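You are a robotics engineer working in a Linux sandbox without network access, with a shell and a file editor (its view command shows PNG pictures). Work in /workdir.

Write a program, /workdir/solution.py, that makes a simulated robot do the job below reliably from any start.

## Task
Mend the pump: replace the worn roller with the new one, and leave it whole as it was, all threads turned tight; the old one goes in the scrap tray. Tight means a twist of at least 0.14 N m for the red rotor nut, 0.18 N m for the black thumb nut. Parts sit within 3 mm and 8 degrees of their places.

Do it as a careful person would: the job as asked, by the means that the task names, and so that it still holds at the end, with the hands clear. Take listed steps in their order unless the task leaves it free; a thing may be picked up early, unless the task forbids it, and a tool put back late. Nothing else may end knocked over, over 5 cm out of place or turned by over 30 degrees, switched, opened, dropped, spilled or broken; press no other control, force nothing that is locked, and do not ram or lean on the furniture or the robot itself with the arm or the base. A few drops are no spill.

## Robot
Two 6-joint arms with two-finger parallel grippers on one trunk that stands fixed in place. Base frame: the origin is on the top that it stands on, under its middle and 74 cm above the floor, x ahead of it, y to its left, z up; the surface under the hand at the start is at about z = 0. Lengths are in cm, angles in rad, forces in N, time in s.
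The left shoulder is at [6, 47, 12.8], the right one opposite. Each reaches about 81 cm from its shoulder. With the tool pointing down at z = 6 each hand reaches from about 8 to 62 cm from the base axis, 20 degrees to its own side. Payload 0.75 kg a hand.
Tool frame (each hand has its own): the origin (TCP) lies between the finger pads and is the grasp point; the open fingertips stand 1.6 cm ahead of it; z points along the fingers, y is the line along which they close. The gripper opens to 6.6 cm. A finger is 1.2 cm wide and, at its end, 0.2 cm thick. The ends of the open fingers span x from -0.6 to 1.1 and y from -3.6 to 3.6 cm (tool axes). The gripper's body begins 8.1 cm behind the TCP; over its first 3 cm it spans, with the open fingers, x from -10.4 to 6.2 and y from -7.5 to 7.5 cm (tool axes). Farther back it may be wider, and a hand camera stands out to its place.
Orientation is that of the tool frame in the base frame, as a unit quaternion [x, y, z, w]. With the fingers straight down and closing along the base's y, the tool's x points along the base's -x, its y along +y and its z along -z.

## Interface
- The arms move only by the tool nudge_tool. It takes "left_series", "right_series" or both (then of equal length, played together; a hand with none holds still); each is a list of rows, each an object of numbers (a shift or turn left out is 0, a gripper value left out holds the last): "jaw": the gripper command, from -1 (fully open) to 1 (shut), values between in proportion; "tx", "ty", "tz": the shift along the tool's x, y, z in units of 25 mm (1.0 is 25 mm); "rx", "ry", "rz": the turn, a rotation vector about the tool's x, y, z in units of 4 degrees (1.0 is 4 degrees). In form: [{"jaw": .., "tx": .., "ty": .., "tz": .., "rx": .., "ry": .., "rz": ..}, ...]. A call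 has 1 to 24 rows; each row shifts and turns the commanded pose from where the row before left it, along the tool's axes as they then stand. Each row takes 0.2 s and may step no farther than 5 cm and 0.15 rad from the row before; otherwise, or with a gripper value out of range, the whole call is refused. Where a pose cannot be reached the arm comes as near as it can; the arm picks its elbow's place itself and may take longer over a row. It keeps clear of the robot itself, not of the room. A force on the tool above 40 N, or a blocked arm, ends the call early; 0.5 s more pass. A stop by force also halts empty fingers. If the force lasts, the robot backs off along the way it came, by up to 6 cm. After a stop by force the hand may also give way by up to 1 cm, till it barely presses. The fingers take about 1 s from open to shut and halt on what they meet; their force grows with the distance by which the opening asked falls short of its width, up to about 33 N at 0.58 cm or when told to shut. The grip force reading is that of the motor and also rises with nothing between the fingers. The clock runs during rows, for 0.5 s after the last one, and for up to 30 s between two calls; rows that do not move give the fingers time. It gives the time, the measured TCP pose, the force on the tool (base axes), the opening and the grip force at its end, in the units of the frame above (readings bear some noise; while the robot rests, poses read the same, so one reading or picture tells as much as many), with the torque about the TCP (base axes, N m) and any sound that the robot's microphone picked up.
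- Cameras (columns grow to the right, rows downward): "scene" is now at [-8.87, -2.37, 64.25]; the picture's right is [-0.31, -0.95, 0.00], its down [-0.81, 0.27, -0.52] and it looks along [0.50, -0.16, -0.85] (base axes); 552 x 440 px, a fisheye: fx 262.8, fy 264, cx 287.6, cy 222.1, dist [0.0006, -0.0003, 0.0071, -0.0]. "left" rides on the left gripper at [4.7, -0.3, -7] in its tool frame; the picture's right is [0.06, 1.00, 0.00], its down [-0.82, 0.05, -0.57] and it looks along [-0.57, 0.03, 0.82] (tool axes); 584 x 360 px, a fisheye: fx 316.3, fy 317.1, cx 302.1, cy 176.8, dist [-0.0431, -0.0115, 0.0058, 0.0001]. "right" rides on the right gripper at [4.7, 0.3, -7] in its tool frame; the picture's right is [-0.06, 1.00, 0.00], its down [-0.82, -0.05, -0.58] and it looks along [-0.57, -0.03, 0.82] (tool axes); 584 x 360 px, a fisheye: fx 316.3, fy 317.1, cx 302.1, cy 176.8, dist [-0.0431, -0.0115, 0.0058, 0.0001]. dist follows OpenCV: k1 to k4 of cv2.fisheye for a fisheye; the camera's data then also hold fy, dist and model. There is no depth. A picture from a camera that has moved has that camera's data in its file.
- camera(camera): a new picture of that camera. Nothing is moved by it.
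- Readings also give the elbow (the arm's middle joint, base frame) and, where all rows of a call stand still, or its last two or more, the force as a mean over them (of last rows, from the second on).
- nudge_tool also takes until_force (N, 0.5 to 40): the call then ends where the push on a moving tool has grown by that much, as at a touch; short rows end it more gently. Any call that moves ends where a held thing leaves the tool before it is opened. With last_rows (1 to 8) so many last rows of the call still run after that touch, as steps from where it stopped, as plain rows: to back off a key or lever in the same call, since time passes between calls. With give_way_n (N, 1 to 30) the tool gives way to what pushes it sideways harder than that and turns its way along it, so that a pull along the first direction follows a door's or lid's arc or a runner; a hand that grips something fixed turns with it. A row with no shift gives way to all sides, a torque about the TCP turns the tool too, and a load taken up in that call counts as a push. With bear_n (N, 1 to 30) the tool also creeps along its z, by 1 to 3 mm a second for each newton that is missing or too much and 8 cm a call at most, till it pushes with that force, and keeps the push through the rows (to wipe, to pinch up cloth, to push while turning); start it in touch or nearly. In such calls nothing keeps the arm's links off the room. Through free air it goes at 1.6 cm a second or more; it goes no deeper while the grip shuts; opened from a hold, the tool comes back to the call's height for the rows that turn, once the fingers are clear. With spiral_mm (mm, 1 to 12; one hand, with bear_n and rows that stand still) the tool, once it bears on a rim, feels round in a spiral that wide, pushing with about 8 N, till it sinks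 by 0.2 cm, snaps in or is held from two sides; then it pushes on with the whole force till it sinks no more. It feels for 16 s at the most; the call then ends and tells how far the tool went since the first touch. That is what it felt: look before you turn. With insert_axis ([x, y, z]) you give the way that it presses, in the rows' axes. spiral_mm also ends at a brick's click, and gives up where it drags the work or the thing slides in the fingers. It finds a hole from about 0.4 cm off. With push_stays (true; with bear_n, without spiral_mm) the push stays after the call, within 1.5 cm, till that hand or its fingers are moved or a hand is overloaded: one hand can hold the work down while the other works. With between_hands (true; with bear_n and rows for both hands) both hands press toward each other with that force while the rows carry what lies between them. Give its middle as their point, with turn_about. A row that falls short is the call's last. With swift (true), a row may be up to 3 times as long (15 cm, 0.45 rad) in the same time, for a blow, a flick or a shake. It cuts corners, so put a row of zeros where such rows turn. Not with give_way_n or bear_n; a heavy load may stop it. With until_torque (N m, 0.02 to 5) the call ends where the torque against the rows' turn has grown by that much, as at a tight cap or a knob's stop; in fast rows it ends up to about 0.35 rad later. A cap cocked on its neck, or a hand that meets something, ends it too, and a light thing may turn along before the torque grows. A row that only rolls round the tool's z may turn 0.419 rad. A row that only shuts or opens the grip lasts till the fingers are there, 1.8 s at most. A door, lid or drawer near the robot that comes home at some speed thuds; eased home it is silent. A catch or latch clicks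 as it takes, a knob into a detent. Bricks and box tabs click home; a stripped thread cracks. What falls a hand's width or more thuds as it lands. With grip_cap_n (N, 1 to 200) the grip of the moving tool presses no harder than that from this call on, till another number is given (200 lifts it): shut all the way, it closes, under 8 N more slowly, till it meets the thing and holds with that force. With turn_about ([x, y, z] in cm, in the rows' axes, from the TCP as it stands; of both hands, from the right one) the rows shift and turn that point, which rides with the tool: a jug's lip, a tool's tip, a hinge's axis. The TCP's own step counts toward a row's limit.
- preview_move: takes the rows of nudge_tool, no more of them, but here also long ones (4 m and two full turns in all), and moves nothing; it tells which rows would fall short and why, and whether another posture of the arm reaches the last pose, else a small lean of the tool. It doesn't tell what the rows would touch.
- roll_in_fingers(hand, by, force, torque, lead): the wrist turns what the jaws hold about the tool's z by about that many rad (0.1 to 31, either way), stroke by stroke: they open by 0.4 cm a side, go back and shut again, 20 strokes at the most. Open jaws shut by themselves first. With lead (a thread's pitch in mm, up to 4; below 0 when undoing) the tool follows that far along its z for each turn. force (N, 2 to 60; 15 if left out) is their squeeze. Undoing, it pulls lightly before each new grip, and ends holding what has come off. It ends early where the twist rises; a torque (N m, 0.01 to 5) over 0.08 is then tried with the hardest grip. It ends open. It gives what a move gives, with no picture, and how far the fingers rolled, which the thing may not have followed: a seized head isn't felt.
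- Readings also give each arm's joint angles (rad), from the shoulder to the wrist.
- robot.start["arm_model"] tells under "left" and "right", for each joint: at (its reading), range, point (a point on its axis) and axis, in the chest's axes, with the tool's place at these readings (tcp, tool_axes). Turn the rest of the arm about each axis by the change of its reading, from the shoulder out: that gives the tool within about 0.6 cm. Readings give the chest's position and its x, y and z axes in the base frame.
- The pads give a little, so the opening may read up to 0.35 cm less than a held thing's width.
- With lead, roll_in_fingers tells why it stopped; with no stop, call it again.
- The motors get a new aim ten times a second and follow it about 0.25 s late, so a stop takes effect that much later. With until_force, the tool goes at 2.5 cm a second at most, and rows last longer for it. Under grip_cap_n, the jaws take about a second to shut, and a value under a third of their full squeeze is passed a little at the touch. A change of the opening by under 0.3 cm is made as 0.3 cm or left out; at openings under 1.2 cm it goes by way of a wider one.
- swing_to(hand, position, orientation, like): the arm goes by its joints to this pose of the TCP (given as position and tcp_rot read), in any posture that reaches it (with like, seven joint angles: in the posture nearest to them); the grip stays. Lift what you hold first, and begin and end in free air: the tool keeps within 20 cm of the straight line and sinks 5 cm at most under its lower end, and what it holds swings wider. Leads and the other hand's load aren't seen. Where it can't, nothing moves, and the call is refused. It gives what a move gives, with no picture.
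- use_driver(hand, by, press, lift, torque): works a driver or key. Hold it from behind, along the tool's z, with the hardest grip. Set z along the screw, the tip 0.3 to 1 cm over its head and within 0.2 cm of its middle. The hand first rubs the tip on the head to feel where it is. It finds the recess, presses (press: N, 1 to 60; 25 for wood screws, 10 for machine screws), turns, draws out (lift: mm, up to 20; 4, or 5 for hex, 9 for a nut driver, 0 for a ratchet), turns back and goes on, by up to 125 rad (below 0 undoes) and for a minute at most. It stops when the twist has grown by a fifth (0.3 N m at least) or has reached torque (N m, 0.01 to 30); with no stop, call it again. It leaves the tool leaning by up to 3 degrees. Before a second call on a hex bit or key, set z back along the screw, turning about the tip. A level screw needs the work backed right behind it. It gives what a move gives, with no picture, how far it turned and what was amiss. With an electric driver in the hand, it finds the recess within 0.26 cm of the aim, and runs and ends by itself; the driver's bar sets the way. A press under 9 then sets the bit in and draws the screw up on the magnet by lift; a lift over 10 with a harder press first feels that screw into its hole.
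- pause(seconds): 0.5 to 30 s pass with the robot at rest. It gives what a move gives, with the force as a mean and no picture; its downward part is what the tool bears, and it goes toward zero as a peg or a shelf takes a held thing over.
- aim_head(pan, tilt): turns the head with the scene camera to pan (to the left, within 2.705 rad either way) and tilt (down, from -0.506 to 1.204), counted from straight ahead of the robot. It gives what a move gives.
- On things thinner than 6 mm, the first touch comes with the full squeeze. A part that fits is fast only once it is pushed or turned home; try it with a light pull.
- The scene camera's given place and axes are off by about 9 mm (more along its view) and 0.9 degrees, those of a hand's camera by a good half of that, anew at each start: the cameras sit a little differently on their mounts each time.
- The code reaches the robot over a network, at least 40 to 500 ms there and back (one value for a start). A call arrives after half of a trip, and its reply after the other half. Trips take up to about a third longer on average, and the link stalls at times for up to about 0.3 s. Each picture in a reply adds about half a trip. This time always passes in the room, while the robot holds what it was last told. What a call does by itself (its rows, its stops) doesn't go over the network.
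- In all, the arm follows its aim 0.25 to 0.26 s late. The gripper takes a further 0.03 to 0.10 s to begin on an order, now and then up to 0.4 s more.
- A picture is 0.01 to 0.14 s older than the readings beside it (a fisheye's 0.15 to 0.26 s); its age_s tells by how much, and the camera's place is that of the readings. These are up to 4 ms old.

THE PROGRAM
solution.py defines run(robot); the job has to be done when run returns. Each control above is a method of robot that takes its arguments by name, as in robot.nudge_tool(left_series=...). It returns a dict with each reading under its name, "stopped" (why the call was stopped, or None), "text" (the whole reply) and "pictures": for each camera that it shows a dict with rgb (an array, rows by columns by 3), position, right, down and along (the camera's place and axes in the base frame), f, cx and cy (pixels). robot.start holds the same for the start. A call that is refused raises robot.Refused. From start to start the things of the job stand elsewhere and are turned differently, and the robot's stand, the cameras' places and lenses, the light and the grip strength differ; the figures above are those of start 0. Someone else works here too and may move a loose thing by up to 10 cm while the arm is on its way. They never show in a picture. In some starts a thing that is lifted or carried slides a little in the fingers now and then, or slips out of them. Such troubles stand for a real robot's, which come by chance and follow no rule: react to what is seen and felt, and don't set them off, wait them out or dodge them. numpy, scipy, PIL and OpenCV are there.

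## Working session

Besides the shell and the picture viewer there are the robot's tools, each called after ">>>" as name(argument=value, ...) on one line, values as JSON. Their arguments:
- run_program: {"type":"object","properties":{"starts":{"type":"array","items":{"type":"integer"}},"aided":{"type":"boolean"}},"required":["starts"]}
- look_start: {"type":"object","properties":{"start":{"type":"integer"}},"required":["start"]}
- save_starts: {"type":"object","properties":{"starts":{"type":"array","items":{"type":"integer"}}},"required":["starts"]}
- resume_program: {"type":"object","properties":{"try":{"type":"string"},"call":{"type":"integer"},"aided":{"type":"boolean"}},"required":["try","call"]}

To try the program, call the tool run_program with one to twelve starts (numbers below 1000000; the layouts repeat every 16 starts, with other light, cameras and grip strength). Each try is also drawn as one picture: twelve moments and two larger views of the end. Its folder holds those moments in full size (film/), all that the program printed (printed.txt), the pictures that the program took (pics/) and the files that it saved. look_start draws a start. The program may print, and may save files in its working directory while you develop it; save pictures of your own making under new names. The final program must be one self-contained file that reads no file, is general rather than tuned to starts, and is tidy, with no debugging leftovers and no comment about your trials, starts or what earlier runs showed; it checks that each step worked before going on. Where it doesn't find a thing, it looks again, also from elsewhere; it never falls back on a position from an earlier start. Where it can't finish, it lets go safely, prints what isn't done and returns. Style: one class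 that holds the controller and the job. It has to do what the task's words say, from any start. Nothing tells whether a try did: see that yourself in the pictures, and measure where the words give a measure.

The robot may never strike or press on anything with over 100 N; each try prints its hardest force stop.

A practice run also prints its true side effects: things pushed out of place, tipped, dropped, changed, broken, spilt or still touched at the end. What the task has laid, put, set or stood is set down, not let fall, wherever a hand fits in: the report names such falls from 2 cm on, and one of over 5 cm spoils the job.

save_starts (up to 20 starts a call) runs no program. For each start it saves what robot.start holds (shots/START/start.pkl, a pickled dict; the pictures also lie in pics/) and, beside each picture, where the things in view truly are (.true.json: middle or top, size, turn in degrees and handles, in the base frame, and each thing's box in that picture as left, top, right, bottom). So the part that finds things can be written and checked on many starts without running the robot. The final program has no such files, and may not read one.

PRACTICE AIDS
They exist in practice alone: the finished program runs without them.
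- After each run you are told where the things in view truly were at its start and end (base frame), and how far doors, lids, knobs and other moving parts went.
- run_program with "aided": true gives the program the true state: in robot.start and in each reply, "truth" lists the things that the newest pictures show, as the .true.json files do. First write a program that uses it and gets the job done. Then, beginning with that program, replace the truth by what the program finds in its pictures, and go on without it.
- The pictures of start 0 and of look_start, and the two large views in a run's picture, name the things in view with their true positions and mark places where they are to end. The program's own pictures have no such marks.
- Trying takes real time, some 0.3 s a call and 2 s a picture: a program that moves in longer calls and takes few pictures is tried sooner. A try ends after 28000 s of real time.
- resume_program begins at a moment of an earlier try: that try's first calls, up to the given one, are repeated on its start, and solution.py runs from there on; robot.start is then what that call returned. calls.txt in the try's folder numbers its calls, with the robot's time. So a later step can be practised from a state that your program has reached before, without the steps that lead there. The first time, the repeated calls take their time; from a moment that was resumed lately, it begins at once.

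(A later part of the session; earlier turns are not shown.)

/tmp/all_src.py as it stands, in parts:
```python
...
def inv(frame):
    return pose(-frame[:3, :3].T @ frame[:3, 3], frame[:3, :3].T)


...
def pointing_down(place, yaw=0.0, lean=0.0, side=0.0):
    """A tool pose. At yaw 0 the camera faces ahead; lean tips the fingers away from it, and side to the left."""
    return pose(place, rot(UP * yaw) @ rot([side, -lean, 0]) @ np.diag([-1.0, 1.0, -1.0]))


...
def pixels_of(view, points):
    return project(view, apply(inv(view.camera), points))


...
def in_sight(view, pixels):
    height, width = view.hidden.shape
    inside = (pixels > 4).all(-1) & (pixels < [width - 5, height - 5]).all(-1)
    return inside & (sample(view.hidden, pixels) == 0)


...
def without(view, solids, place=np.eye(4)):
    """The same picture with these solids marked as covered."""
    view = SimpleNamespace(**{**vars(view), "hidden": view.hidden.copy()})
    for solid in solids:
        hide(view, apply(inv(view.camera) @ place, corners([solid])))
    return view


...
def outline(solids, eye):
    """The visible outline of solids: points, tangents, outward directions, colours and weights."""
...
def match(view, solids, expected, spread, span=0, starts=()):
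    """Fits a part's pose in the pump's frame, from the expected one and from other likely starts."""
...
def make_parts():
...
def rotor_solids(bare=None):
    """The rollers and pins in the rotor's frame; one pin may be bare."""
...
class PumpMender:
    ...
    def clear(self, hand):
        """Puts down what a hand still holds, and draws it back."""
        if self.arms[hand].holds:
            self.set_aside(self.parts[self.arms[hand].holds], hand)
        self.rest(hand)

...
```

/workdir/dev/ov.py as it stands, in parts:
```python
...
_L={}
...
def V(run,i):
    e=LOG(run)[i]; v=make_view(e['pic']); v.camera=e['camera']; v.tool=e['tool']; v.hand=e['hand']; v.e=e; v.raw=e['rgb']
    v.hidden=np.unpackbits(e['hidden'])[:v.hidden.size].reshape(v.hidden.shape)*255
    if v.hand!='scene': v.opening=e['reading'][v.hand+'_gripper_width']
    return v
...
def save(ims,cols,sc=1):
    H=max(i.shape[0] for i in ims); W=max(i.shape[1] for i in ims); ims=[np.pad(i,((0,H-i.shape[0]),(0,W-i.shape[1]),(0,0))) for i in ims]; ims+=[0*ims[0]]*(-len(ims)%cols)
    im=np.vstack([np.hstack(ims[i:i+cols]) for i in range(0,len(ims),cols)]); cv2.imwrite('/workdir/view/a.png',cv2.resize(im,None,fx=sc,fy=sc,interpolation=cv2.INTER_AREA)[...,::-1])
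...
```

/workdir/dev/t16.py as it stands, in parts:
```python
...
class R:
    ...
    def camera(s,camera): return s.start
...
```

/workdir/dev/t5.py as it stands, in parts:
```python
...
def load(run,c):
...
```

View /workdir/view/a.png

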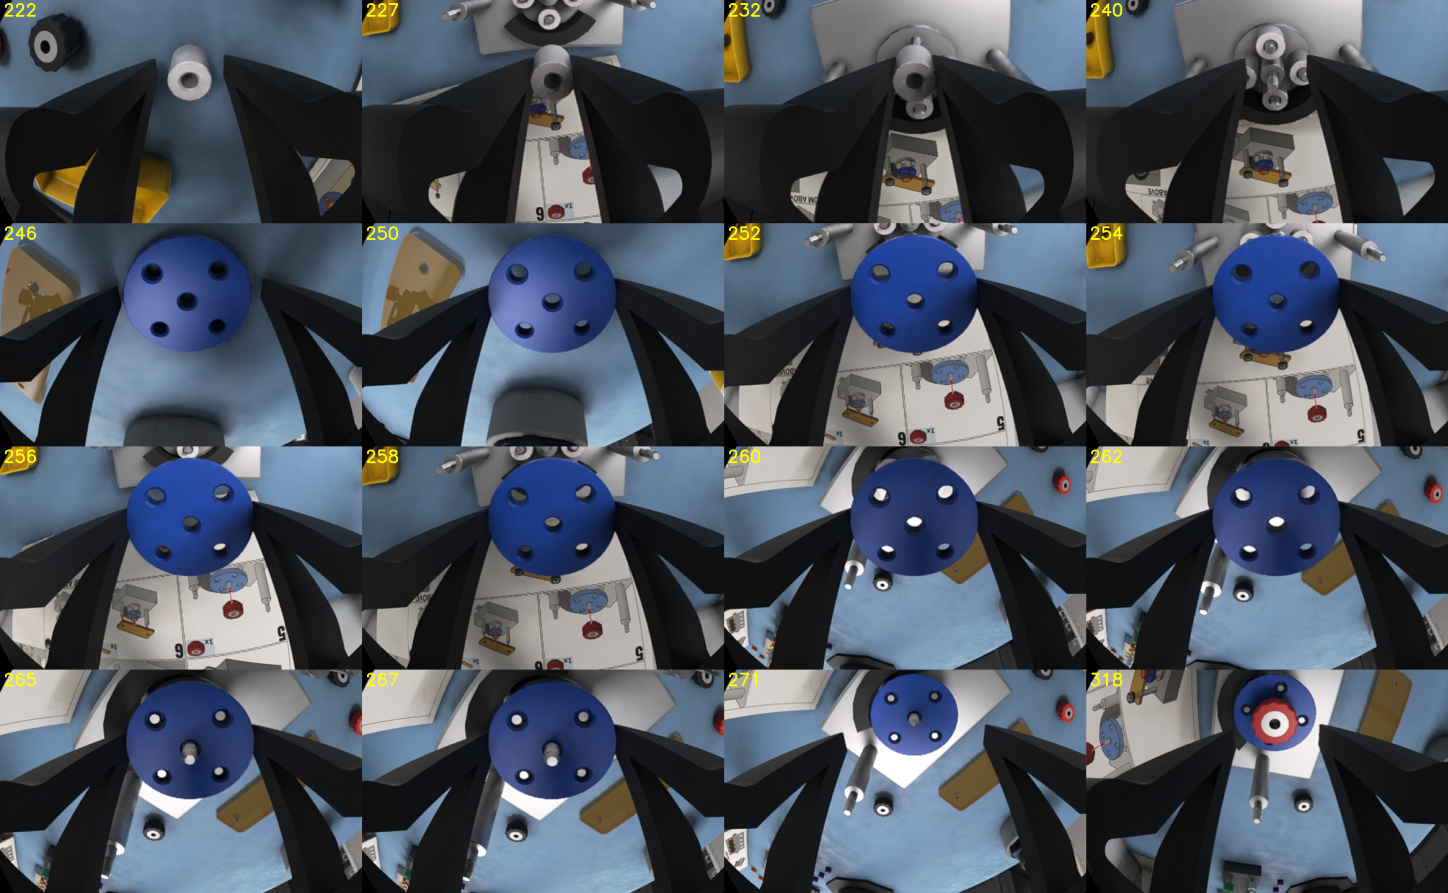

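```bash
cd /workdir; for r in runs/02[1-9]*; do [ -f $r/out.txt ] && awk -v r=$r '/== fit the disc/{f=1} /== fit the rotor nut/{f=0} f&&/ rotor /{s=s" ["$3" "$4" "$5" "$6"]"} END{print r, s}' $r/out.txt; done | cut -c1-200; echo; for r in runs/02[1-9]*; do [ -f $r/out.txt ] && awk -v r=$r '/== fit the new roller/{f=1} /== fit the disc/{f=0} f&&/ rotor /{s=s" ["$3" "$4" "$5"]"} END{printf "%s;", s}' $r/out.txt; done; echo; for r in runs/02[1-9]*; do [ -f $r/out.txt ] && awk -v r=$r '/== find the worn roller/{f=1} /== scrap the worn/{f=0} f&&/ rotor /{s=s" ["$3" "$4" "$5"]"} END{printf "%s;", s}' $r/out.txt; done
```

```text
runs/021_start32  [0.0 75 0.77 #69]
runs/021_start33  [-3.2 56 0.77 #52]
runs/021_start34  [-3.7 116 0.88 #59]
runs/021_start36  [-1.4 114 0.88 #60]
runs/021_start37  [-0.9 111 0.87 #67]
runs/021_start38  [-0.7 118 0.89 #53]
runs/021_start39  [2.4 71 0.83 #65]
runs/021_start40  [-4.7 133 0.9 #52]
runs/021_start41  [-2.0 103 0.87 #52]
runs/021_start43  [-2.1 119 0.88 #64]
runs/021_start45  [0.4 107 0.88 #65]
runs/021_start47  [3.9 139 0.93 #69]
runs/022_start0 
runs/022_start1 
runs/022_start10 
runs/022_start3 
runs/022_start4 
runs/022_start6 
runs/022_start8 
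runs/022_start9 
runs/023_start48  [-2.3 134 0.89 #66]
runs/023_start49  [1.9 109 0.84 #52]
runs/023_start51  [1.4 117 0.89 #66]
runs/023_start52  [2.3 94 0.87 #58]
runs/023_start54  [-1.6 115 0.92 #53]
runs/023_start56  [-0.4 131 0.89 #53]
runs/023_start57  [-0.1 90 0.83 #53]
runs/023_start58  [3.3 143 0.89 #68]
runs/024_start0 
runs/024_start1 
runs/024_start10  [-3.2 60 0.94 #64] [after roller [-1.8, 0.2,] [-3.5 84 0.87 #74]
runs/024_start3 
runs/024_start4  [-4.8 91 0.84 #66]
runs/024_start6  [0.4 143 0.91 #70]
runs/024_start8 
runs/024_start9  [after roller [-1.9, 0.2,] [-3.3 95 0.84 #67]
runs/025_start54 
runs/026_start54 
runs/027_start54 
runs/028_start59  [-1.3 161 0.94 #64]
runs/028_start60  [1.7 121 0.88 #52]
runs/028_start61 
runs/028_start62  [1.6 124 0.91 #59]
runs/028_start63  [-1.2 102 0.88 #66]
runs/028_start64  [0.3 134 0.91 #66]
runs/028_start65  [-1.5 85 0.84 #54]
runs/028_start66  [4.9 88 0.81 #59]
runs/028_start67  [2.1 100 0.81 #58]
runs/028_start68  [4.3 110 0.86 #58]
runs/028_start70  [2.2 64 0.86 #52]
runs/028_start86  [-1.6 105 0.85 #52]
runs/029_start61  [-0.9 120 0.89 #70]
runs/029_start62  [1.2 122 0.88 #67]
runs/029_start71  [0.4 90 0.83 #67]
runs/029_start72  [-1.6 123 0.85 #54]
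runs/029_start73  [1.4 116 0.88 #53]
runs/029_start74  [3.4 85 0.84 #60]
runs/029_start81  [0.1 83 0.92 #54]
runs/029_start86  [-2.5 106 0.86 #53]

 [0.8 131 0.86]; [1.9 126 0.9]; [-3.4 143 0.84]; [-2.9 153 0.88]; [0.9 156 0.89]; [0.9 160 0.91]; [-0.5 121 0.81]; [-1.3 155 0.9]; [-2.5 150 0.86]; [-2.3 154 0.89]; [-0.5 151 0.87]; [2.5 146 0.87];;;;;;;;; [-2.8 147 0.85]; [3.1 148 0.85]; [2.9 139 0.84]; [0.8 146 0.89]; [0.8 152 0.88]; [1.3 152 0.87]; [-0.7 151 0.88]; [0.9 161 0.88];;; [after roller [-20.0,] [-2.6 120 0.88];; [-4.8 144 0.87]; [0.7 160 0.92];; [after roller [8.7,] [-0.8 147 0.85];;;; [-2.3 163 0.9]; [2.3 152 0.87];; [1.5 151 0.86]; [-2.0 143 0.86]; [0.2 156 0.9]; [-1.1 121 0.86]; [4.0 134 0.83]; [3.0 152 0.87]; [4.9 153 0.89]; [0.5 110 0.86]; [-0.7 147 0.85]; [-1.5 155 0.9]; [2.8 159 0.89]; [-0.5 132 0.87]; [0.7 150 0.86]; [0.3 150 0.87]; [3.4 133 0.87]; [-0.0 109 0.86]; [-0.8 151 0.86];
 [0.0 199 0.88]; [-0.0 199 0.88]; [-0.1 202 0.89]; [-0.3 200 0.88]; [-0.1 208 0.91]; [-0.1 205 0.9]; [0.2 195 0.86]; [-0.2 201 0.89]; [0.1 206 0.91]; [-0.5 207 0.91]; [0.3 201 0.89]; [0.6 200 0.88]; [-32.9 47 0.2] [38.5 44 0.19] [0.7 31 0.14]; [0.1 204 0.9]; [-40.5 38 0.17] [-39.2 39 0.17] [-14.1 25 0.11]; [0.3 66 0.29] [0.3 65 0.29] [0.4 68 0.29]; [-37.0 46 0.2] [30.4 36 0.16] [31.7 28 0.12]; [8.4 82 0.37] [-0.0 84 0.37] [-0.2 80 0.35]; [-2.7 43 0.19] [-23.1 36 0.16] [-29.2 26 0.11]; [-16.6 41 0.18] [-43.1 39 0.17] [1.3 24 0.11]; [0.1 200 0.89]; [-0.1 206 0.91]; [-0.1 196 0.88]; [0.0 196 0.87]; [-0.3 201 0.9]; [-0.0 210 0.92]; [-0.2 208 0.91]; [-0.2 209 0.92];;; [-0.2 202 0.89];; [-0.1 200 0.88]; [-0.1 206 0.9];; [0.2 206 0.91];;;; [0.1 194 0.85]; [0.2 199 0.89]; [0.1 202 0.89]; [-0.2 202 0.89]; [0.5 203 0.89]; [0.1 209 0.93]; [-0.1 199 0.88]; [-0.1 202 0.89]; [-0.3 208 0.92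]; [0.2 202 0.89]; [0.0 201 0.89]; [-0.0 204 0.91]; [0.3 202 0.89]; [0.3 204 0.91]; [-0.2 198 0.87]; [0.2 200 0.9]; [0.0 201 0.88]; [0.7 202 0.89]; [-0.2 206 0.92]; [-0.2 208 0.91];
```

```bash
cd /workdir; cat dev/hooks.py; cat dev/R; cat dev/e18.py; grep -h '!!' runs/02[1-9]*/out.txt | grep -v FOOL | sed 's/^\[[0-9]*\] //' | cut -c1-90 | sort | uniq -c | sort -rn
```

```text
# ---- DEV hooks
import pickle, traceback, time
np.set_printoptions(precision=2, suppress=True, linewidth=200)
_SKIP=('time','left_','right_','chest','head pan','left joints allow','right joints allow')
def _note(self,*a,view=None,fit=None):
    if view is not None and fit is not None and hasattr(fit,'debug') and hasattr(view,'index'):
        self.log[view.index].setdefault('fits',[]).append(fit.debug)
        self.log[view.index]['camera_after']=None
    if view is not None and hasattr(view,'index'): a=a+(f'#{view.index}',)
    print(f'[{self.ncall}]',*a,file=self.out,flush=True)
def _seal(e):
    if 'view' in e:
        v=e.pop('view'); e['camera']=getattr(v,'camera',None); e['tool']=getattr(v,'tool',None); e['hand']=getattr(v,'hand','scene'); e['hidden']=np.packbits(v.hidden>0); e['rgb']=e['pic']['rgb']
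def _keep(self,view):
    for e in self.log[-3:-1]: _seal(e)
    view.index=len(self.log)
    self.log.append(dict(pic=self._pic,view=view,tag=self.tag,states={n:(p.state,p.place) for n,p in self.parts.items()},errors=self.errors.copy(),reading={k:v for k,v in self.reading.items() if k not in('pictures','truth','text','arm_model')},truth=self._truth,holds={h:(a.holds,a.grasp) for h,a in self.arms.items()}))
class Spy:
    def __init__(s,robot): s._r=robot; s.m=None; s.start=robot.start; s.Refused=robot.Refused
    def __getattr__(s,k):
        f=getattr(s._r,k)
        def g(**kw):
            r=f(**kw); m=s.m; m.ncall+=1
            if k=='camera': m._pic=r['pictures'][kw['camera']]; m._truth=r.get('truth'); return r
            ex=' | '.join(l for l in r['text'].split('\n') if not l.startswith(_SKIP))
            h=kw.get('hand') or ('left' if 'left_series' in kw else 'right')
            opts={a:b for a,b in kw.items() if not a.endswith('_series') and a!='hand'}
            if k!='swing_to' and h+'_position' in r and (opts or ex.split('stops so far')[0] or r['stopped'] or m.loud):
                m.reading=r
                m.note('  >',k,h,opts,'t',r['time'],'at',m.tool(h)[:3,3],'F',r[h+'_ft_force'],'Tz',r[h+'_torque'][2],'w',r[h+'_gripper_width'],r[h+'_grasp_force'],'roll',r[h+'_joint angles'][6],'lead',np.round(1000*(m.aim(h)-m.angles(h))).astype(int) if m.arms[h].command is not None else None,(r['stopped'] or ex.split('stops so far')[0])[:230])
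            return r
        return g
PumpMender.note=_note; PumpMender.keep=_keep
def dev_run(robot,job):
    spy=Spy(robot); m=PumpMender(spy); spy.m=m; m.out=open('out.txt','w'); m.log=[]; m.ncall=getattr(m,'ncall',0); m.tag=''; m.loud=False; m.aided='truth' in robot.start
    try: job(m)
    except Exception: traceback.print_exc(file=m.out); print(traceback.format_exc()[-600:])
    finally:
        checkpoint(m,'end')
        for e in m.log: _seal(e)
        pickle.dump(m.log,open('log.pkl','wb')); m.note('errors',m.errors[:3],np.degrees(m.errors[3:11]),m.errors[11:14],np.degrees(m.errors[17:25]),m.errors[25:28],'leads',[np.round(1000*a.leads).astype(int).tolist() for a in m.arms.values()]); m.out.close()
def truth(m,*names):
    T=m.robot.camera(camera='scene').get('truth') or []
    for t in T:
        if 'centre' in t and any(n in t['name'] for n in names): m.note('   TRUE',t['name'],np.array(t['centre'])-np.r_[np.round((m.errors[:2]-[29.7,3])/5)*5+[29.7,3],0],'yaw',t['yaw'],'tilt',t['tilt'],t['size'],t['foot_top_z'])
import base64, zlib
def checkpoint(m,name):
    st={k:v for k,v in vars(m).items() if k not in('robot','reading','out','log','_pic','_truth')}
    open(f'state_{name}.txt','w').write(base64.b64encode(zlib.compress(pickle.dumps(st))).decode()); m.note('CHECKPOINT',name,'after call',m.ncall)
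_init=PumpMender.__init__
def _init2(self,robot):
    if 'STATE' in globals():
        self.robot=robot; self.reading=robot.start; vars(self).update(pickle.loads(zlib.decompress(base64.b64decode(STATE))))
        for n,p in make_parts().items():
            o=self.parts[n]; p.state,p.place,p.seat=o.state,o.place,o.seat; self.parts[n]=p
        self.left=globals().get('LEFT',getattr(self,'left',99))
    else: _init(self,robot)
PumpMender.__init__=_init2

def _done(self,left):
    self.left=left; checkpoint(self,f'{left:02d}')
PumpMender.step_done=_done
_steps=PumpMender.steps
PumpMender.steps=lambda self:_steps(self)[-getattr(self,'left',99):] if getattr(self,'left',99) else []
#!/bin/sh
cd /workdir/dev; PYTHONPATH=$PYTHONPATH:/workdir/dev exec python3 "$@"

# stress: wrong beliefs about where parts lie, and awkward grasps
def _rng(self):
    if not hasattr(self,'rng'): self.rng=np.random.default_rng(int(abs(self.robot.start['pictures']['scene']['rgb'].astype(int).sum()))); self.awk=None
    return self.rng
_refit=PumpMender.refit
def _refit2(self,part):
    r=_rng(self)
    if not self.setbacks:
        self.awk=part.name if r.random()<(0.8 if part.name=='guard' else 0.35) and part.name!='disc' else None
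        if part.place is not None and part.state=='loose':
            for _ in range(50):
                a,d=r.uniform(0,7),r.uniform(5,10); p=rolled(shifted(part.place,d*np.array([np.cos(a),np.sin(a),0])),r.uniform(-.25,.25))
                if self.room_at(part,0)[tuple(np.clip(np.round((p[:2,3]-GRID[0,0])/CELL).astype(int),0,239))]>0.5: break
            self.note('!! FOOL',part.name,part.place[:2,3],p[:2,3],self.awk); part.place=p
    return _refit(self,part)
PumpMender.refit=_refit2
_grasps=PumpMender.grasps
def _grasps2(self,part,place,hand):
    o=_grasps(self,part,place,hand)
    if getattr(self,'awk',None)==part.name:
        if part.name=='guard': o=[(c+20*(abs((inv(place)@g)[1,3])<4),h,g) for c,h,g in o]
        else: o=[(c+20*(abs(g[2,1])<0.1),h,g) for c,h,g in o]
    return o
PumpMender.grasps=_grasps2
_take=PumpMender.take
def _take2(self,hand,part):
    self.awk=None; _take(self,hand,part)
PumpMender.take=_take2
def run(robot): dev_run(robot,lambda m:m.mend())
     21 !! the rollers aren't to be made out
     12 !! the fingers slipped off the rotor nut
     11 !! the rotor nut isn't to be found 
     10 !! the right arm was stopped: stopped in row 5 (right hand): the force on the tool passed 
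     10 !! the right arm was stopped: stopped in row 4 (right hand): the force on the tool passed 
      8 !! there is no room for the right thumb nut 
      8 !! the left thumb nut slipped out of the fingers
      8 !! the left arm was stopped: stopped in row 4 (left hand): the force on the tool passed it
      8 !! the guard slipped out of the fingers
      7 !! the right thumb nut slipped out of the fingers
      7 !! the left thumb nut isn't to be found 
      7 !! the left arm was stopped: stopped in row 5 (left hand): the force on the tool passed it
      5 !! the fingers can't get at the new roller 
      4 !! the left thumb nut slipped out of the fingers 
      4 !! the fingers missed the worn roller
      4 !! the fingers can't get at the disc 
      4 !! the disc slipped out of the fingers 
      3 !! the rotor nut slipped out of the fingers
      3 !! the guard is no longer where it was 
      2 !! the worn roller slipped out of the fingers 
      2 !! the worn roller slipped out of the fingers
      2 !! the rotor nut slipped out of the fingers 
      2 !! the right thumb nut slipped out of the fingers 
      2 !! the right thumb nut is no longer where it was 
      2 !! the new roller slipped out of the fingers 
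      2 !! the new roller is no longer where it was 
      2 !! the left thumb nut didn't go on 
      2 !! the left thumb nut didn't go on
      2 !! the left arm was stopped: stopped in row 2 (left hand): the force on the tool passed it
      2 !! the guard slipped out of the fingers 
      2 !! the disc slipped out of the fingers
      2 !! the disc is no longer where it was 
      1 !! the worn roller isn't in the tray 
      1 !! the worn roller doesn't sit in the fingers as it should
      1 !! the rotor nut is no longer where it was 
      1 !! the rotor nut is no longer where it was
      1 !! the rotor nut doesn't sit in the fingers as it should 
      1 !! the right thumb nut didn't go on 
      1 !! the new roller is no longer where it was
      1 !! the guard doesn't sit in the fingers as it should
      1 !! the guard didn't go on 
      1 !! the fingers slipped off the rotor nut 
      1 !! DROP worn roller [-9.6 -1.7 17.7]
      1 !! DROP worn roller [-1.5  0.2 11.5]
      1 !! DROP worn roller [-1.3 26.2 21.4]
      1 !! DROP worn roller [  2.5 -12.5  17. ]
      1 !! DROP rotor nut [-2.9 -1.3 17. ]
      1 !! DROP rotor nut [-11.4 -13.5  15.6]
      1 !! DROP rotor nut [ 0.6  3.9 17.1]
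      1 !! DROP rotor nut [ 0.4  0.3 15.7]
      1 !! DROP rotor nut [ 0.1 -0.2 12.9]
      1 !! DROP right thumb nut [-2.8 -9.3 16.3]
      1 !! DROP right thumb nut [-1.6 -7.2 17.4]
      1 !! DROP right thumb nut [-1.1 -8.2 17. ]
      1 !! DROP right thumb nut [-0.1 -5.8 15.5]
      1 !! DROP right thumb nut [ 0.3 -6.2 15.6]
      1 !! DROP right thumb nut [ 0.3 -5.8 14.7]
      1 !! DROP right thumb nut [ 0.2 -6.  16.3]
      1 !! DROP right thumb nut [ 0.1 -5.7 16.4]
      1 !! DROP right thumb nut [ -7.6 -13.7  16.3]
      1 !! DROP new roller [-19.7   8.3   9.7]
      1 !! DROP new roller [  5.6 -11.9  14.7]
      1 !! DROP left thumb nut [-6.5  7.8 17.8]
      1 !! DROP left thumb nut [-5.6 11.8 16.4]
      1 !! DROP left thumb nut [-4.   8.3 16.3]
      1 !! DROP left thumb nut [-3.1 10.5 16.4]
      1 !! DROP left thumb nut [-2.4 10.3 16.1]
      1 !! DROP left thumb nut [-1.3  7.5 17. ]
      1 !! DROP left thumb nut [-0.5  6.5 17. ]
      1 !! DROP left thumb nut [-0.1  5.7 16.1]
      1 !! DROP left thumb nut [-0.   6.2 15. ]
      1 !! DROP left thumb nut [ 0.2  5.9 16.2]
      1 !! DROP left thumb nut [ 0.2  5.8 15.9]
      1 !! DROP left thumb nut [ 0.   5.9 14.7]
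      1 !! DROP guard [-14.8  -5.2  13.3]
      1 !! DROP guard [-14.2  -0.9   4.2]
      1 !! DROP guard [-0.1 -0.2 15.3]
      1 !! DROP guard [-0.1  0.4 14.9]
      1 !! DROP guard [ 0.4  0.  18.2]
      1 !! DROP guard [ 0.3  0.1 14.7]
      1 !! DROP guard [ 0.1 -0.2 15.6]
      1 !! DROP disc [-24.3  -5.3  10.4]
      1 !! DROP disc [-21.7 -11.4   7.7]
      1 !! DROP disc [ 3.2 -0.1 16.2]
      1 !! DROP disc [ 0.5  0.2 14.3]
      1 !! DROP disc [ 0.  -0.2 12.4]
      1 !! DROP disc [  3.  -26.3  18.2]
```

```bash
cd /workdir; cat > dev/t44.py <<'E'
from ov import *
import re,ov
cases=[]
for r in sorted(glob.glob('/workdir/runs/02[1389]_*')):
    t=open(r+'/out.txt').read()
    if '== fit the disc' not in t: continue
    s=t.split('== fit the disc',1)[1].split('== fit the rotor nut')[0]
    m=re.search(r' rotor (\S+) (\d+) (\S+) #(\d+)',s)
    if not m: continue
    n=os.path.basename(r); v=V(n,int(m[4])); g=v.e['holds'][v.hand][1]
    cases.append((n,v.hidden.copy(),v.focal,v.centre,v.lens,inv(v.tool)@v.camera,g,int(m[2]),v.tool.copy())); ov._L.clear()
pickle.dump(cases,open('/workdir/dev/disc_views.pkl','wb'))
for c in cases: print(c[0],c[7],c[5][:3,3],c[6][:3,3],c[8][:3,3])
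E
dev/R t44.py
cat > dev/t45.py <<'E'
from ov import *
cases=pickle.load(open('/workdir/dev/disc_views.pkl','rb'))
disc=make_parts()['disc']; sol=rotor_solids()
vs=[]
for n,hid,f,c,l,mount,g,cnt,tool in cases:
    v=SimpleNamespace(hidden=hid,focal=f,centre=c,lens=l,camera=mount); v=without(v,disc.solids,g); vs.append((v,mount))
def count(tool,v,mount):
    v.camera=tool@mount; e=outline(sol,v.camera[:3,3]); return in_sight(v,pixels_of(v,e[0])).sum()
res=[]
for x,y,z in product((-3,-1.5,0,1.5,3,4.5),(-9,-7.5,-6,-4.5,0,6,7.5),(15,16.5,18,20,22)):
    k=[count(pointing_down([x,y,z]),*w) for w in vs[::3]]; res.append((min(k),np.median(k),x,y,z))
for r in sorted(res)[::-1][:25]: print(r)
print([r for r in res if r[3]==0 and r[2]>1])
E
dev/R t45.py
```

```text
021_start32 75 [ 4.43 -0.28 -7.62] [0.17 0.   1.77] [ 3.    0.12 17.23]
021_start33 56 [ 3.88  0.46 -6.93] [ 0.31 -0.01  1.74] [ 2.73 -0.17 16.35]
021_start34 116 [ 5.   -0.11 -7.37] [0.19 0.   1.66] [ 3.22  0.04 16.91]
021_start36 114 [ 5.06 -0.08 -7.32] [0.28 0.01 1.81] [ 2.73  0.24 17.48]
021_start37 111 [ 4.69 -0.26 -6.59] [0.16 0.01 1.63] [ 2.87  0.13 17.83]
021_start38 118 [ 4.82 -0.05 -6.28] [ 0.09 -0.01  1.78] [ 3.14 -0.15 16.99]
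021_start39 71 [ 3.72 -0.5  -6.24] [ 0.06 -0.02  1.63] [ 2.76 -0.1  17.17]
021_start40 133 [ 5.17  0.62 -7.35] [ 0.15 -0.    1.74] [ 2.99 -0.21 17.33]
021_start41 103 [ 4.39 -0.04 -6.49] [ 0.26 -0.01  1.76] [ 2.56 -0.98 17.74]
021_start43 119 [ 4.86  0.04 -6.69] [0.04 0.02 1.7 ] [ 2.92  0.26 17.56]
021_start45 107 [ 4.62  0.19 -6.51] [0.07 0.02 1.84] [ 2.33  0.81 17.83]
021_start47 139 [ 5.03 -0.8  -7.96] [ 0.02 -0.01  1.72] [ 2.93  0.43 18.05]
023_start48 134 [ 5.34 -0.83 -7.84] [ 0.18 -0.01  1.63] [ 2.82 -0.01 17.41]
023_start49 109 [ 5.12 -0.24 -7.89] [ 0.13 -0.01  1.76] [ 2.97 -0.19 16.01]
023_start51 117 [ 4.74 -0.53 -6.54] [ 0.07 -0.02  1.61] [ 2.91  0.15 17.18]
023_start52 94 [ 4.41  0.12 -6.73] [ 0.16 -0.02  1.69] [ 2.64  0.07 17.92]
023_start54 115 [ 4.86  0.44 -6.74] [ 0.26 -0.    1.74] [ 2.97 -0.1  16.79]
023_start56 131 [ 5.2   0.42 -7.36] [0.12 0.04 1.67] [ 2.79 -0.3  17.51]
023_start57 90 [ 4.46  0.03 -6.92] [0.25 0.   1.84] [ 2.11 -0.98 17.78]
023_start58 143 [ 5.45  0.11 -7.14] [ 0.15 -0.01  1.7 ] [ 2.77 -0.47 17.42]
028_start59 161 [ 5.73 -0.18 -7.58] [0.21 0.01 1.71] [ 2.85  0.12 17.27]
028_start60 121 [ 4.87  0.67 -6.8 ] [0.13 0.02 1.8 ] [ 3.01 -0.25 17.3 ]
028_start62 124 [ 4.96  0.58 -6.93] [ 0.2  -0.01  1.89] [ 2.4  -1.18 17.81]
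028_start63 102 [ 4.67 -0.39 -6.76] [ 0.16 -0.01  1.84] [ 2.46  0.08 17.74]
028_start64 134 [ 5.14 -0.42 -7.2 ] [0.1  0.01 1.7 ] [ 3.03  0.49 17.12]
028_start65 85 [ 4.31  0.36 -6.58] [ 0.07 -0.01  1.62] [ 2.91 -0.1  16.09]
028_start66 88 [ 4.64 -0.31 -7.11] [ 0.26 -0.01  1.58] [ 3.01  0.15 17.2 ]
028_start67 100 [ 4.87 -0.36 -7.5 ] [ 0.27 -0.02  1.73] [ 3.02 -0.06 16.94]
028_start68 110 [ 5.01 -0.32 -6.88] [ 0.24 -0.02  1.85] [ 2.71  0.28 17.34]
028_start70 64 [ 4.16  0.13 -6.3 ] [ 0.21 -0.01  1.67] [ 3.   -0.2  16.84]
028_start86 105 [ 4.77  0.19 -7.11] [0.23 0.02 1.65] [ 2.68 -0.23 16.77]
029_start61 120 [ 4.65 -0.37 -6.48] [-0.    0.    1.53] [ 2.45  1.07 17.58]
029_start62 122 [ 4.96  0.58 -6.93] [ 0.21 -0.01  1.8 ] [ 2.09 -1.01 17.74]
029_start71 90 [ 4.46 -0.35 -7.01] [ 0.18 -0.03  1.74] [ 2.72 -0.06 17.11]
029_start72 123 [ 5.12  0.51 -7.39] [ 0.05 -0.    1.75] [ 2.83 -0.13 17.48]
029_start73 116 [ 4.66  0.28 -6.86] [ 0.04 -0.02  1.61] [ 2.53 -1.07 17.74]
029_start74 85 [ 4.39 -0.35 -6.33] [ 0.16 -0.01  1.77] [ 2.89 -0.2  17.51]
029_start81 83 [ 4.08  0.74 -5.8 ] [0.17 0.01 1.63] [ 3.05 -0.43 16.34]
029_start86 106 [ 4.77  0.2  -7.1 ] [0.27 0.01 1.67] [ 2.69 -0.21 17.05]
(np.int64(227), np.float64(228.0), 0, 7.5, 22)
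(np.int64(226), np.float64(227.0), 0, 7.5, 20)
(np.int64(225), np.float64(227.0), 0, -9, 22)
(np.int64(224), np.float64(226.0), 0, -9, 20)
(np.int64(216), np.float64(225.0), 0, 7.5, 18)
(np.int64(214), np.float64(225.0), 1.5, -7.5, 16.5)
(np.int64(214), np.float64(224.0), 1.5, -7.5, 15)
(np.int64(212), np.float64(223.0), 1.5, -9, 18)
(np.int64(211), np.float64(225.0), 0, -9, 18)
(np.int64(211), np.float64(220.0), 1.5, -9, 16.5)
(np.int64(209), np.float64(215.0), 1.5, -9, 15)
(np.int64(208), np.float64(225.0), 1.5, -7.5, 18)
(np.int64(206), np.float64(224.0), 1.5, -9, 20)
(np.int64(204), np.float64(226.0), 1.5, -6, 16.5)
(np.int64(204), np.float64(224.0), 1.5, -6, 15)
(np.int64(202), np.float64(226.0), 1.5, -7.5, 20)
(np.int64(199), np.float64(225.0), 1.5, -9, 22)
(np.int64(198), np.float64(219.0), 0, 7.5, 16.5)
(np.int64(195), np.float64(226.0), 1.5, -6, 18)
(np.int64(195), np.float64(222.0), 1.5, 7.5, 15)
(np.int64(195), np.float64(222.0), 1.5, -7.5, 22)
(np.int64(194), np.float64(227.0), 0, -7.5, 20)
(np.int64(193), np.float64(224.0), 1.5, 7.5, 16.5)
(np.int64(190), np.float64(224.0), 0, -9, 16.5)
(np.int64(189), np.float64(224.0), 1.5, 6, 15)
[(np.int64(47), np.float64(93.0), 1.5, 0, 15), (np.int64(49), np.float64(109.0), 1.5, 0, 16.5), (np.int64(54), np.float64(126.0), 1.5, 0, 18), (np.int64(64), np.float64(144.0), 1.5, 0, 20), (np.int64(79), np.float64(153.0), 1.5, 0, 22), (np.int64(71), np.float64(116.0), 3, 0, 15), (np.int64(68), np.float64(119.0), 3, 0, 16.5), (np.int64(63), np.float64(120.0), 3, 0, 18), (np.int64(59), np.float64(132.0), 3, 0, 20), (np.int64(53), np.float64(145.0), 3, 0, 22), (np.int64(33), np.float64(72.0), 4.5, 0, 15), (np.int64(39), np.float64(71.0), 4.5, 0, 16.5), (np.int64(41), np.float64(72.0), 4.5, 0, 18), (np.int64(41), np.float64(67.0),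 4.5, 0, 20), (np.int64(44), np.float64(64.0), 4.5, 0, 22)]
```

```bash
cd /workdir; cat dev/stats.py; cat > dev/t46.py <<'E'
import glob,re,numpy as np,collections
np.set_printoptions(precision=1,suppress=True,linewidth=200)
cnt=collections.defaultdict(list)
for r in sorted(glob.glob('/workdir/runs/02[89]_*')):
    t=open(r+'/out.txt').read()
    for sec in t.split('== ')[1:]:
        name=re.match(r'(.*?) \d+ t',sec)[1]
        P=re.findall(r'put \[(.*?)\] \[(.*?)\]',sec)
        if not P: continue
        cnt[name].append(len(P))
        if len(P)>2:
            print(r[-11:],name)
            for a,b in P:
                a,b=np.array(a.split(),float),np.array(b.split(),float); print('    miss',a,'aside',b[:2],'drift',(a-b)[:2])
for k,v in cnt.items(): print(k,v)
E
dev/R t46.py
```

```text
import re,sys,glob,numpy as np
num=lambda s:np.array([float(x) for x in re.findall(r'-?\d+\.?\d*(?:e-?\d+)?',s)])
what=sys.argv[2]
for f in sorted(glob.glob(f'/workdir/runs/{sys.argv[1]}*/out.txt')):
    run=f.split('/')[-2]; last=None; step=''; out=[]; trim=None
    for l in open(f):
        m=re.match(r'\[(\d+)\]\s+(\S+)\s*(.*)',l)
        if not m: continue
        n,k,r=m.groups()
        if k=='==': step=r.split(' t ')[0].replace('the ','')
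        if k=='>' and 'grip_cap_n' in r: last=None
        if k=='grasp':
            g=num(r)
            if what=='slide' and last is not None and (np.abs(g-last)[:2].max()>1.2 or abs(g[2]-last[2])>2.5 or np.abs(g-last)[3:].max()>3.5): out.append(f'[{n}] {step}: {np.round(g-last,1).tolist()}')
            last=g
        if k=='trim': trim=num(r)[:2]
        if k=='put' and what=='put': p=num(r); out.append(f"{step[4:].replace(' thumb nut','').replace('new ','')} {(-trim).tolist()}>{p[:3].tolist()}")
        if k=='twists' and what=='twist': out.append(f"{step[4:9]} {re.sub(' +',' ',r)}")
    if out: print(run,'; '.join(out))
028_start59 fit the left thumb nut
    miss [ 1.6 -2.7  4.1] aside [0. 0.] drift [ 1.6 -2.7]
    miss [ 0.  -0.4  2.9] aside [-0.5  0.5] drift [ 0.5 -0.9]
    miss [ 1.9 -4.9  3.8] aside [ 0.1 -1.4] drift [ 1.8 -3.5]
    miss [ 0.9 -1.1  3.1] aside [0.9 1.2] drift [ 0.  -2.3]
    miss [-0.7 -1.1  2.3] aside [-1.5 -0.3] drift [ 0.8 -0.8]
029_start61 fit the right thumb nut
    miss [1.2 1.9 4.2] aside [0. 0.] drift [1.2 1.9]
    miss [1.2 2.3 4.3] aside [-0.5  0.5] drift [1.7 1.8]
    miss [1.1 0.1 3.3] aside [ 0.1 -1.4] drift [1.  1.5]
    miss [1.5 3.6 4.4] aside [0.9 1.2] drift [0.6 2.4]
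    miss [-0.1  0.7  2.9] aside [-1.5 -0.3] drift [1.4 1. ]
    miss [2.2 0.6 4. ] aside [ 1.3 -0.8] drift [0.9 1.4]
    miss [0.5 2.6 4.5] aside [-0.4  1.4] drift [0.9 1.2]
fit the new roller [1, 1, 1, 1, 1, 1, 1, 1, 1, 1, 1, 1, 1, 1, 1, 1, 1, 1, 1]
fit the disc [2, 1, 2, 1, 1, 1, 1, 1, 1, 1, 1, 1, 2, 1, 1, 1, 1, 1, 1]
fit the rotor nut [1, 1, 2, 1, 1, 1, 1, 1, 1, 1, 1, 1, 1, 1, 1, 1, 1, 1]
fit the guard [1, 1, 1, 1, 1, 1, 1, 1, 1, 1, 2, 1, 1, 1, 1, 1, 1, 1]
fit the right thumb nut [1, 1, 1, 1, 2, 1, 1, 1, 1, 1, 7, 1, 1, 2, 1, 1, 1, 1, 1]
fit the left thumb nut [5, 1, 1, 1, 1, 1, 1, 1, 1, 1, 1, 2, 1, 1, 1, 1, 2, 1]
```

```bash
cd /workdir; cat > dev/t47.py <<'E'
from ov import *
from PIL import Image
run,lo,hi=sys.argv[1],int(sys.argv[2]),int(sys.argv[3])
ims=[]
for f in sorted(glob.glob(f'/workdir/runs/{run}/pics/*.png')):
    n=int(os.path.basename(f)[:3])
    if lo<=n<=hi:
        im=np.array(Image.open(f).convert('RGB'))[:360]
        cv2.putText(im,os.path.basename(f)[:-4],(5,25),0,0.9,(255,255,0),2); ims.append(im)
print(len(ims)); save(ims[:25],5,0.5)
E
dev/R t47.py 030_start101 325 400; cp view/a.png view/b.png; dev/R t47.py 030_start110 275 345
```

```text
20
24
```

View /workdir/view/b.png

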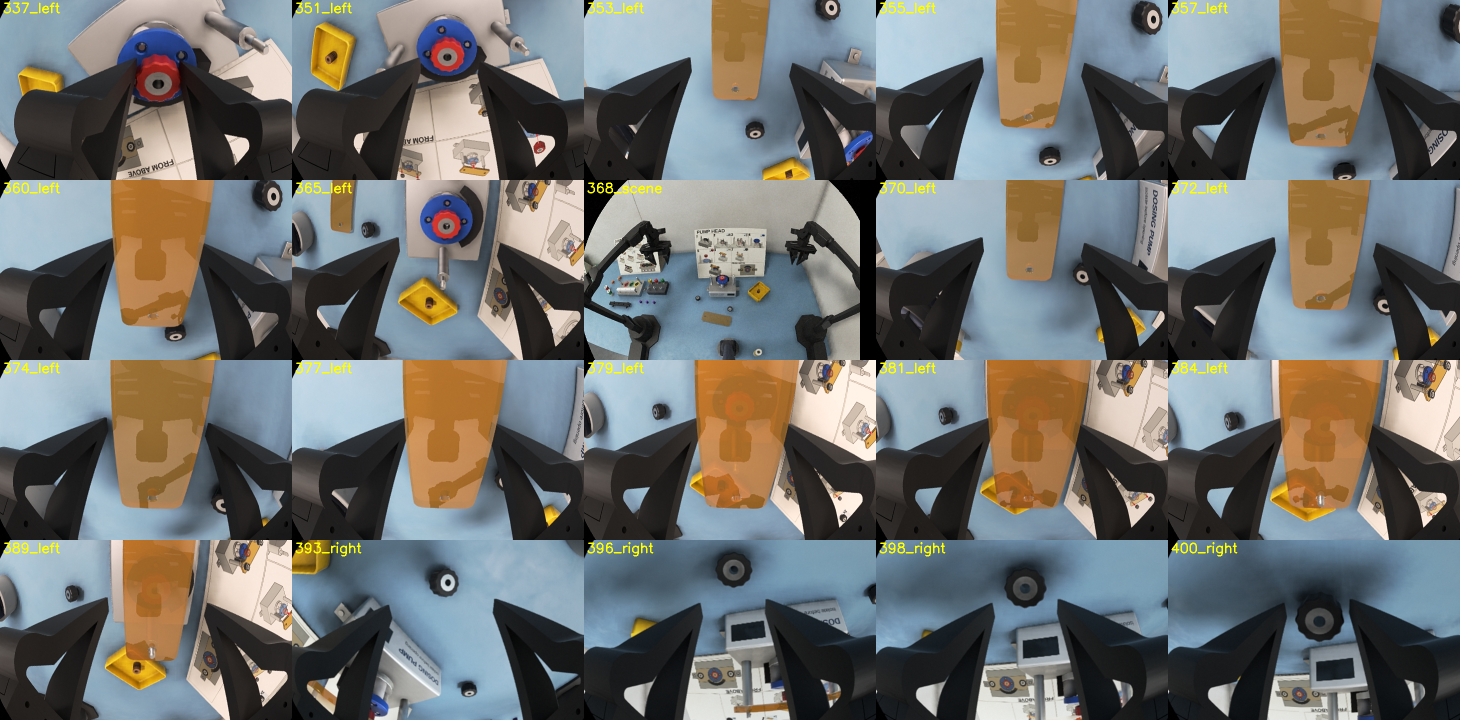

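View /workdir/view/a.png

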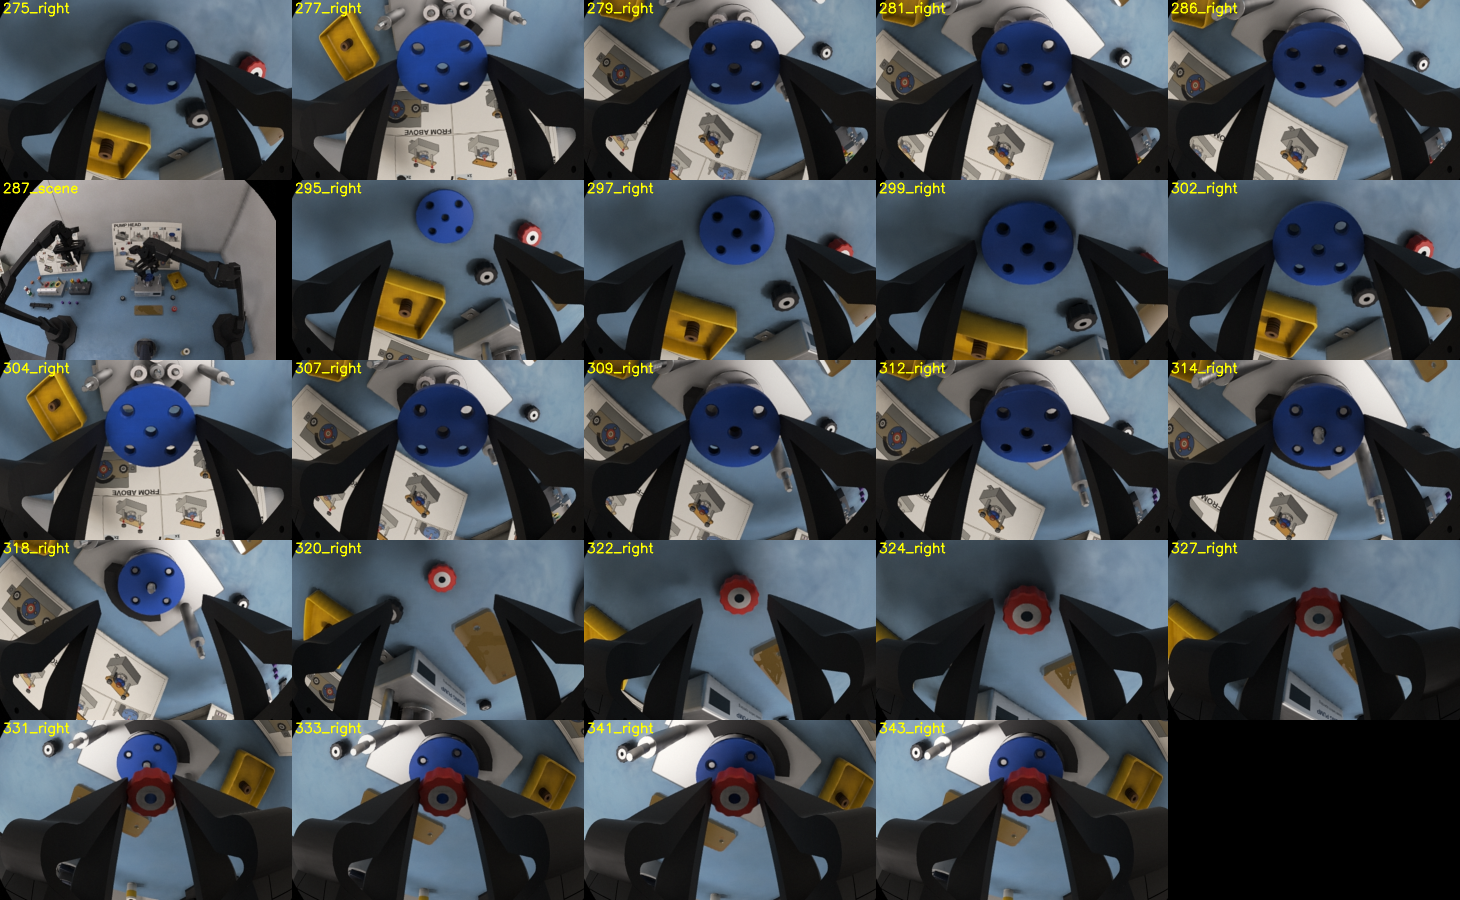

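```bash
cd /workdir; grep -n "def check_rotor" -A12 src/e_job.py; grep -n "def thread_on" -A24 src/e_job.py; python3 - <<'E'
import json,glob
f=glob.glob('/workdir/shots/0/pics/*scene.true.json')[0]; d=json.load(open(f)); d=d['things'] if isinstance(d,dict) and 'things' in d else d
print([t for t in d if 'rotor' in t['name']])
E
```

```text
448:    def check_rotor(self, hand, bare=None):
449-        """Measures how the rotor is turned, from where neither the fingers nor their load hide it."""
450-        for x in (3.0, 1.5, 4.5):
451-            view = self.look_from(hand, [x, 0, 16.5], 0.0)
452-            self.sight_pump(view)
453-            if self.sight_rotor(view, bare):
454-                return view
455-        raise RuntimeError("the rotor isn't to be made out")
456-
457-    def load_offset(self, part, hand):
458-        """Measures how far the held part is from its seat."""
459-        view = self.picture(hand)
460-        self.check_load(view)
472:    def thread_on(self, part, hand):
473-        """Slips a held part over the tip of its pin, and gives the tool's pose with the part all the way down.
474-
475-        The pictures may be off by more than the part's play, so after a miss it is tried on a ring round the pin.
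476-        """
477-        self.travel(hand, raised(self.pose_to_fit(part, hand), part.entry + 3.0))
478-        self.load_offset(part, hand)
479-        for attempt in range(7):
480-            aside = rot(UP * (2.4 * attempt + self.setbacks)) @ [min(0.07 * attempt, 0.15), 0, 0]
481-            self.travel(hand, shifted(self.pose_to_fit(part, hand), aside + UP * (part.entry + 0.7)))
482-            height = self.load_offset(part, hand)[2]
483-            goal, hole = shifted(self.pose_to_fit(part, hand), aside), self.arms[hand].grasp[:3, 3]
484-            self.trim(hand, raised(goal, height), hole, within=0.1 if part.period else 0.05, tries=6)
485-            goal = shifted(self.tool(hand), apply(goal, hole) - apply(self.tool(hand), hole))
486-            self.move(hand, raised(goal, part.entry - 1.05), pace=0.25)
487-            miss = self.load_offset(part, hand)
488-            self.note("   put", np.round(10 * miss, 1), np.round(10 * aside, 1))  # DEV
489-            if miss[2] < part.entry - 0.16:
490-                return goal
491-        self.back_off(part, hand)
492-
493-    def put_on(self, part, hand):
494-        """Puts a held part on the pump and keeps hold of it; a nut gets its first turn while it bears on its stud."""
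495-        if part.name in ("disc", "new roller"):
496-            self.check_rotor(hand, self.worn_pin if part.name == "new roller" else None)
[{'name': 'steel rotor', 'centre': [29.7, 3.0, 7.3], 'size': [5.6, 5.6, 3.7], 'yaw': -90.0, 'tilt': 0, 'foot_top_z': [5.4, 9.1], 'box': [213, 223, 234, 236]}, {'name': 'blue rotor disc', 'centre': [29.7, 3.0, 8.9], 'size': [5.4, 5.4, 0.8], 'yaw': -90.0, 'tilt': 0, 'foot_top_z': [8.5, 9.3], 'box': [212, 221, 232, 231]}]
```

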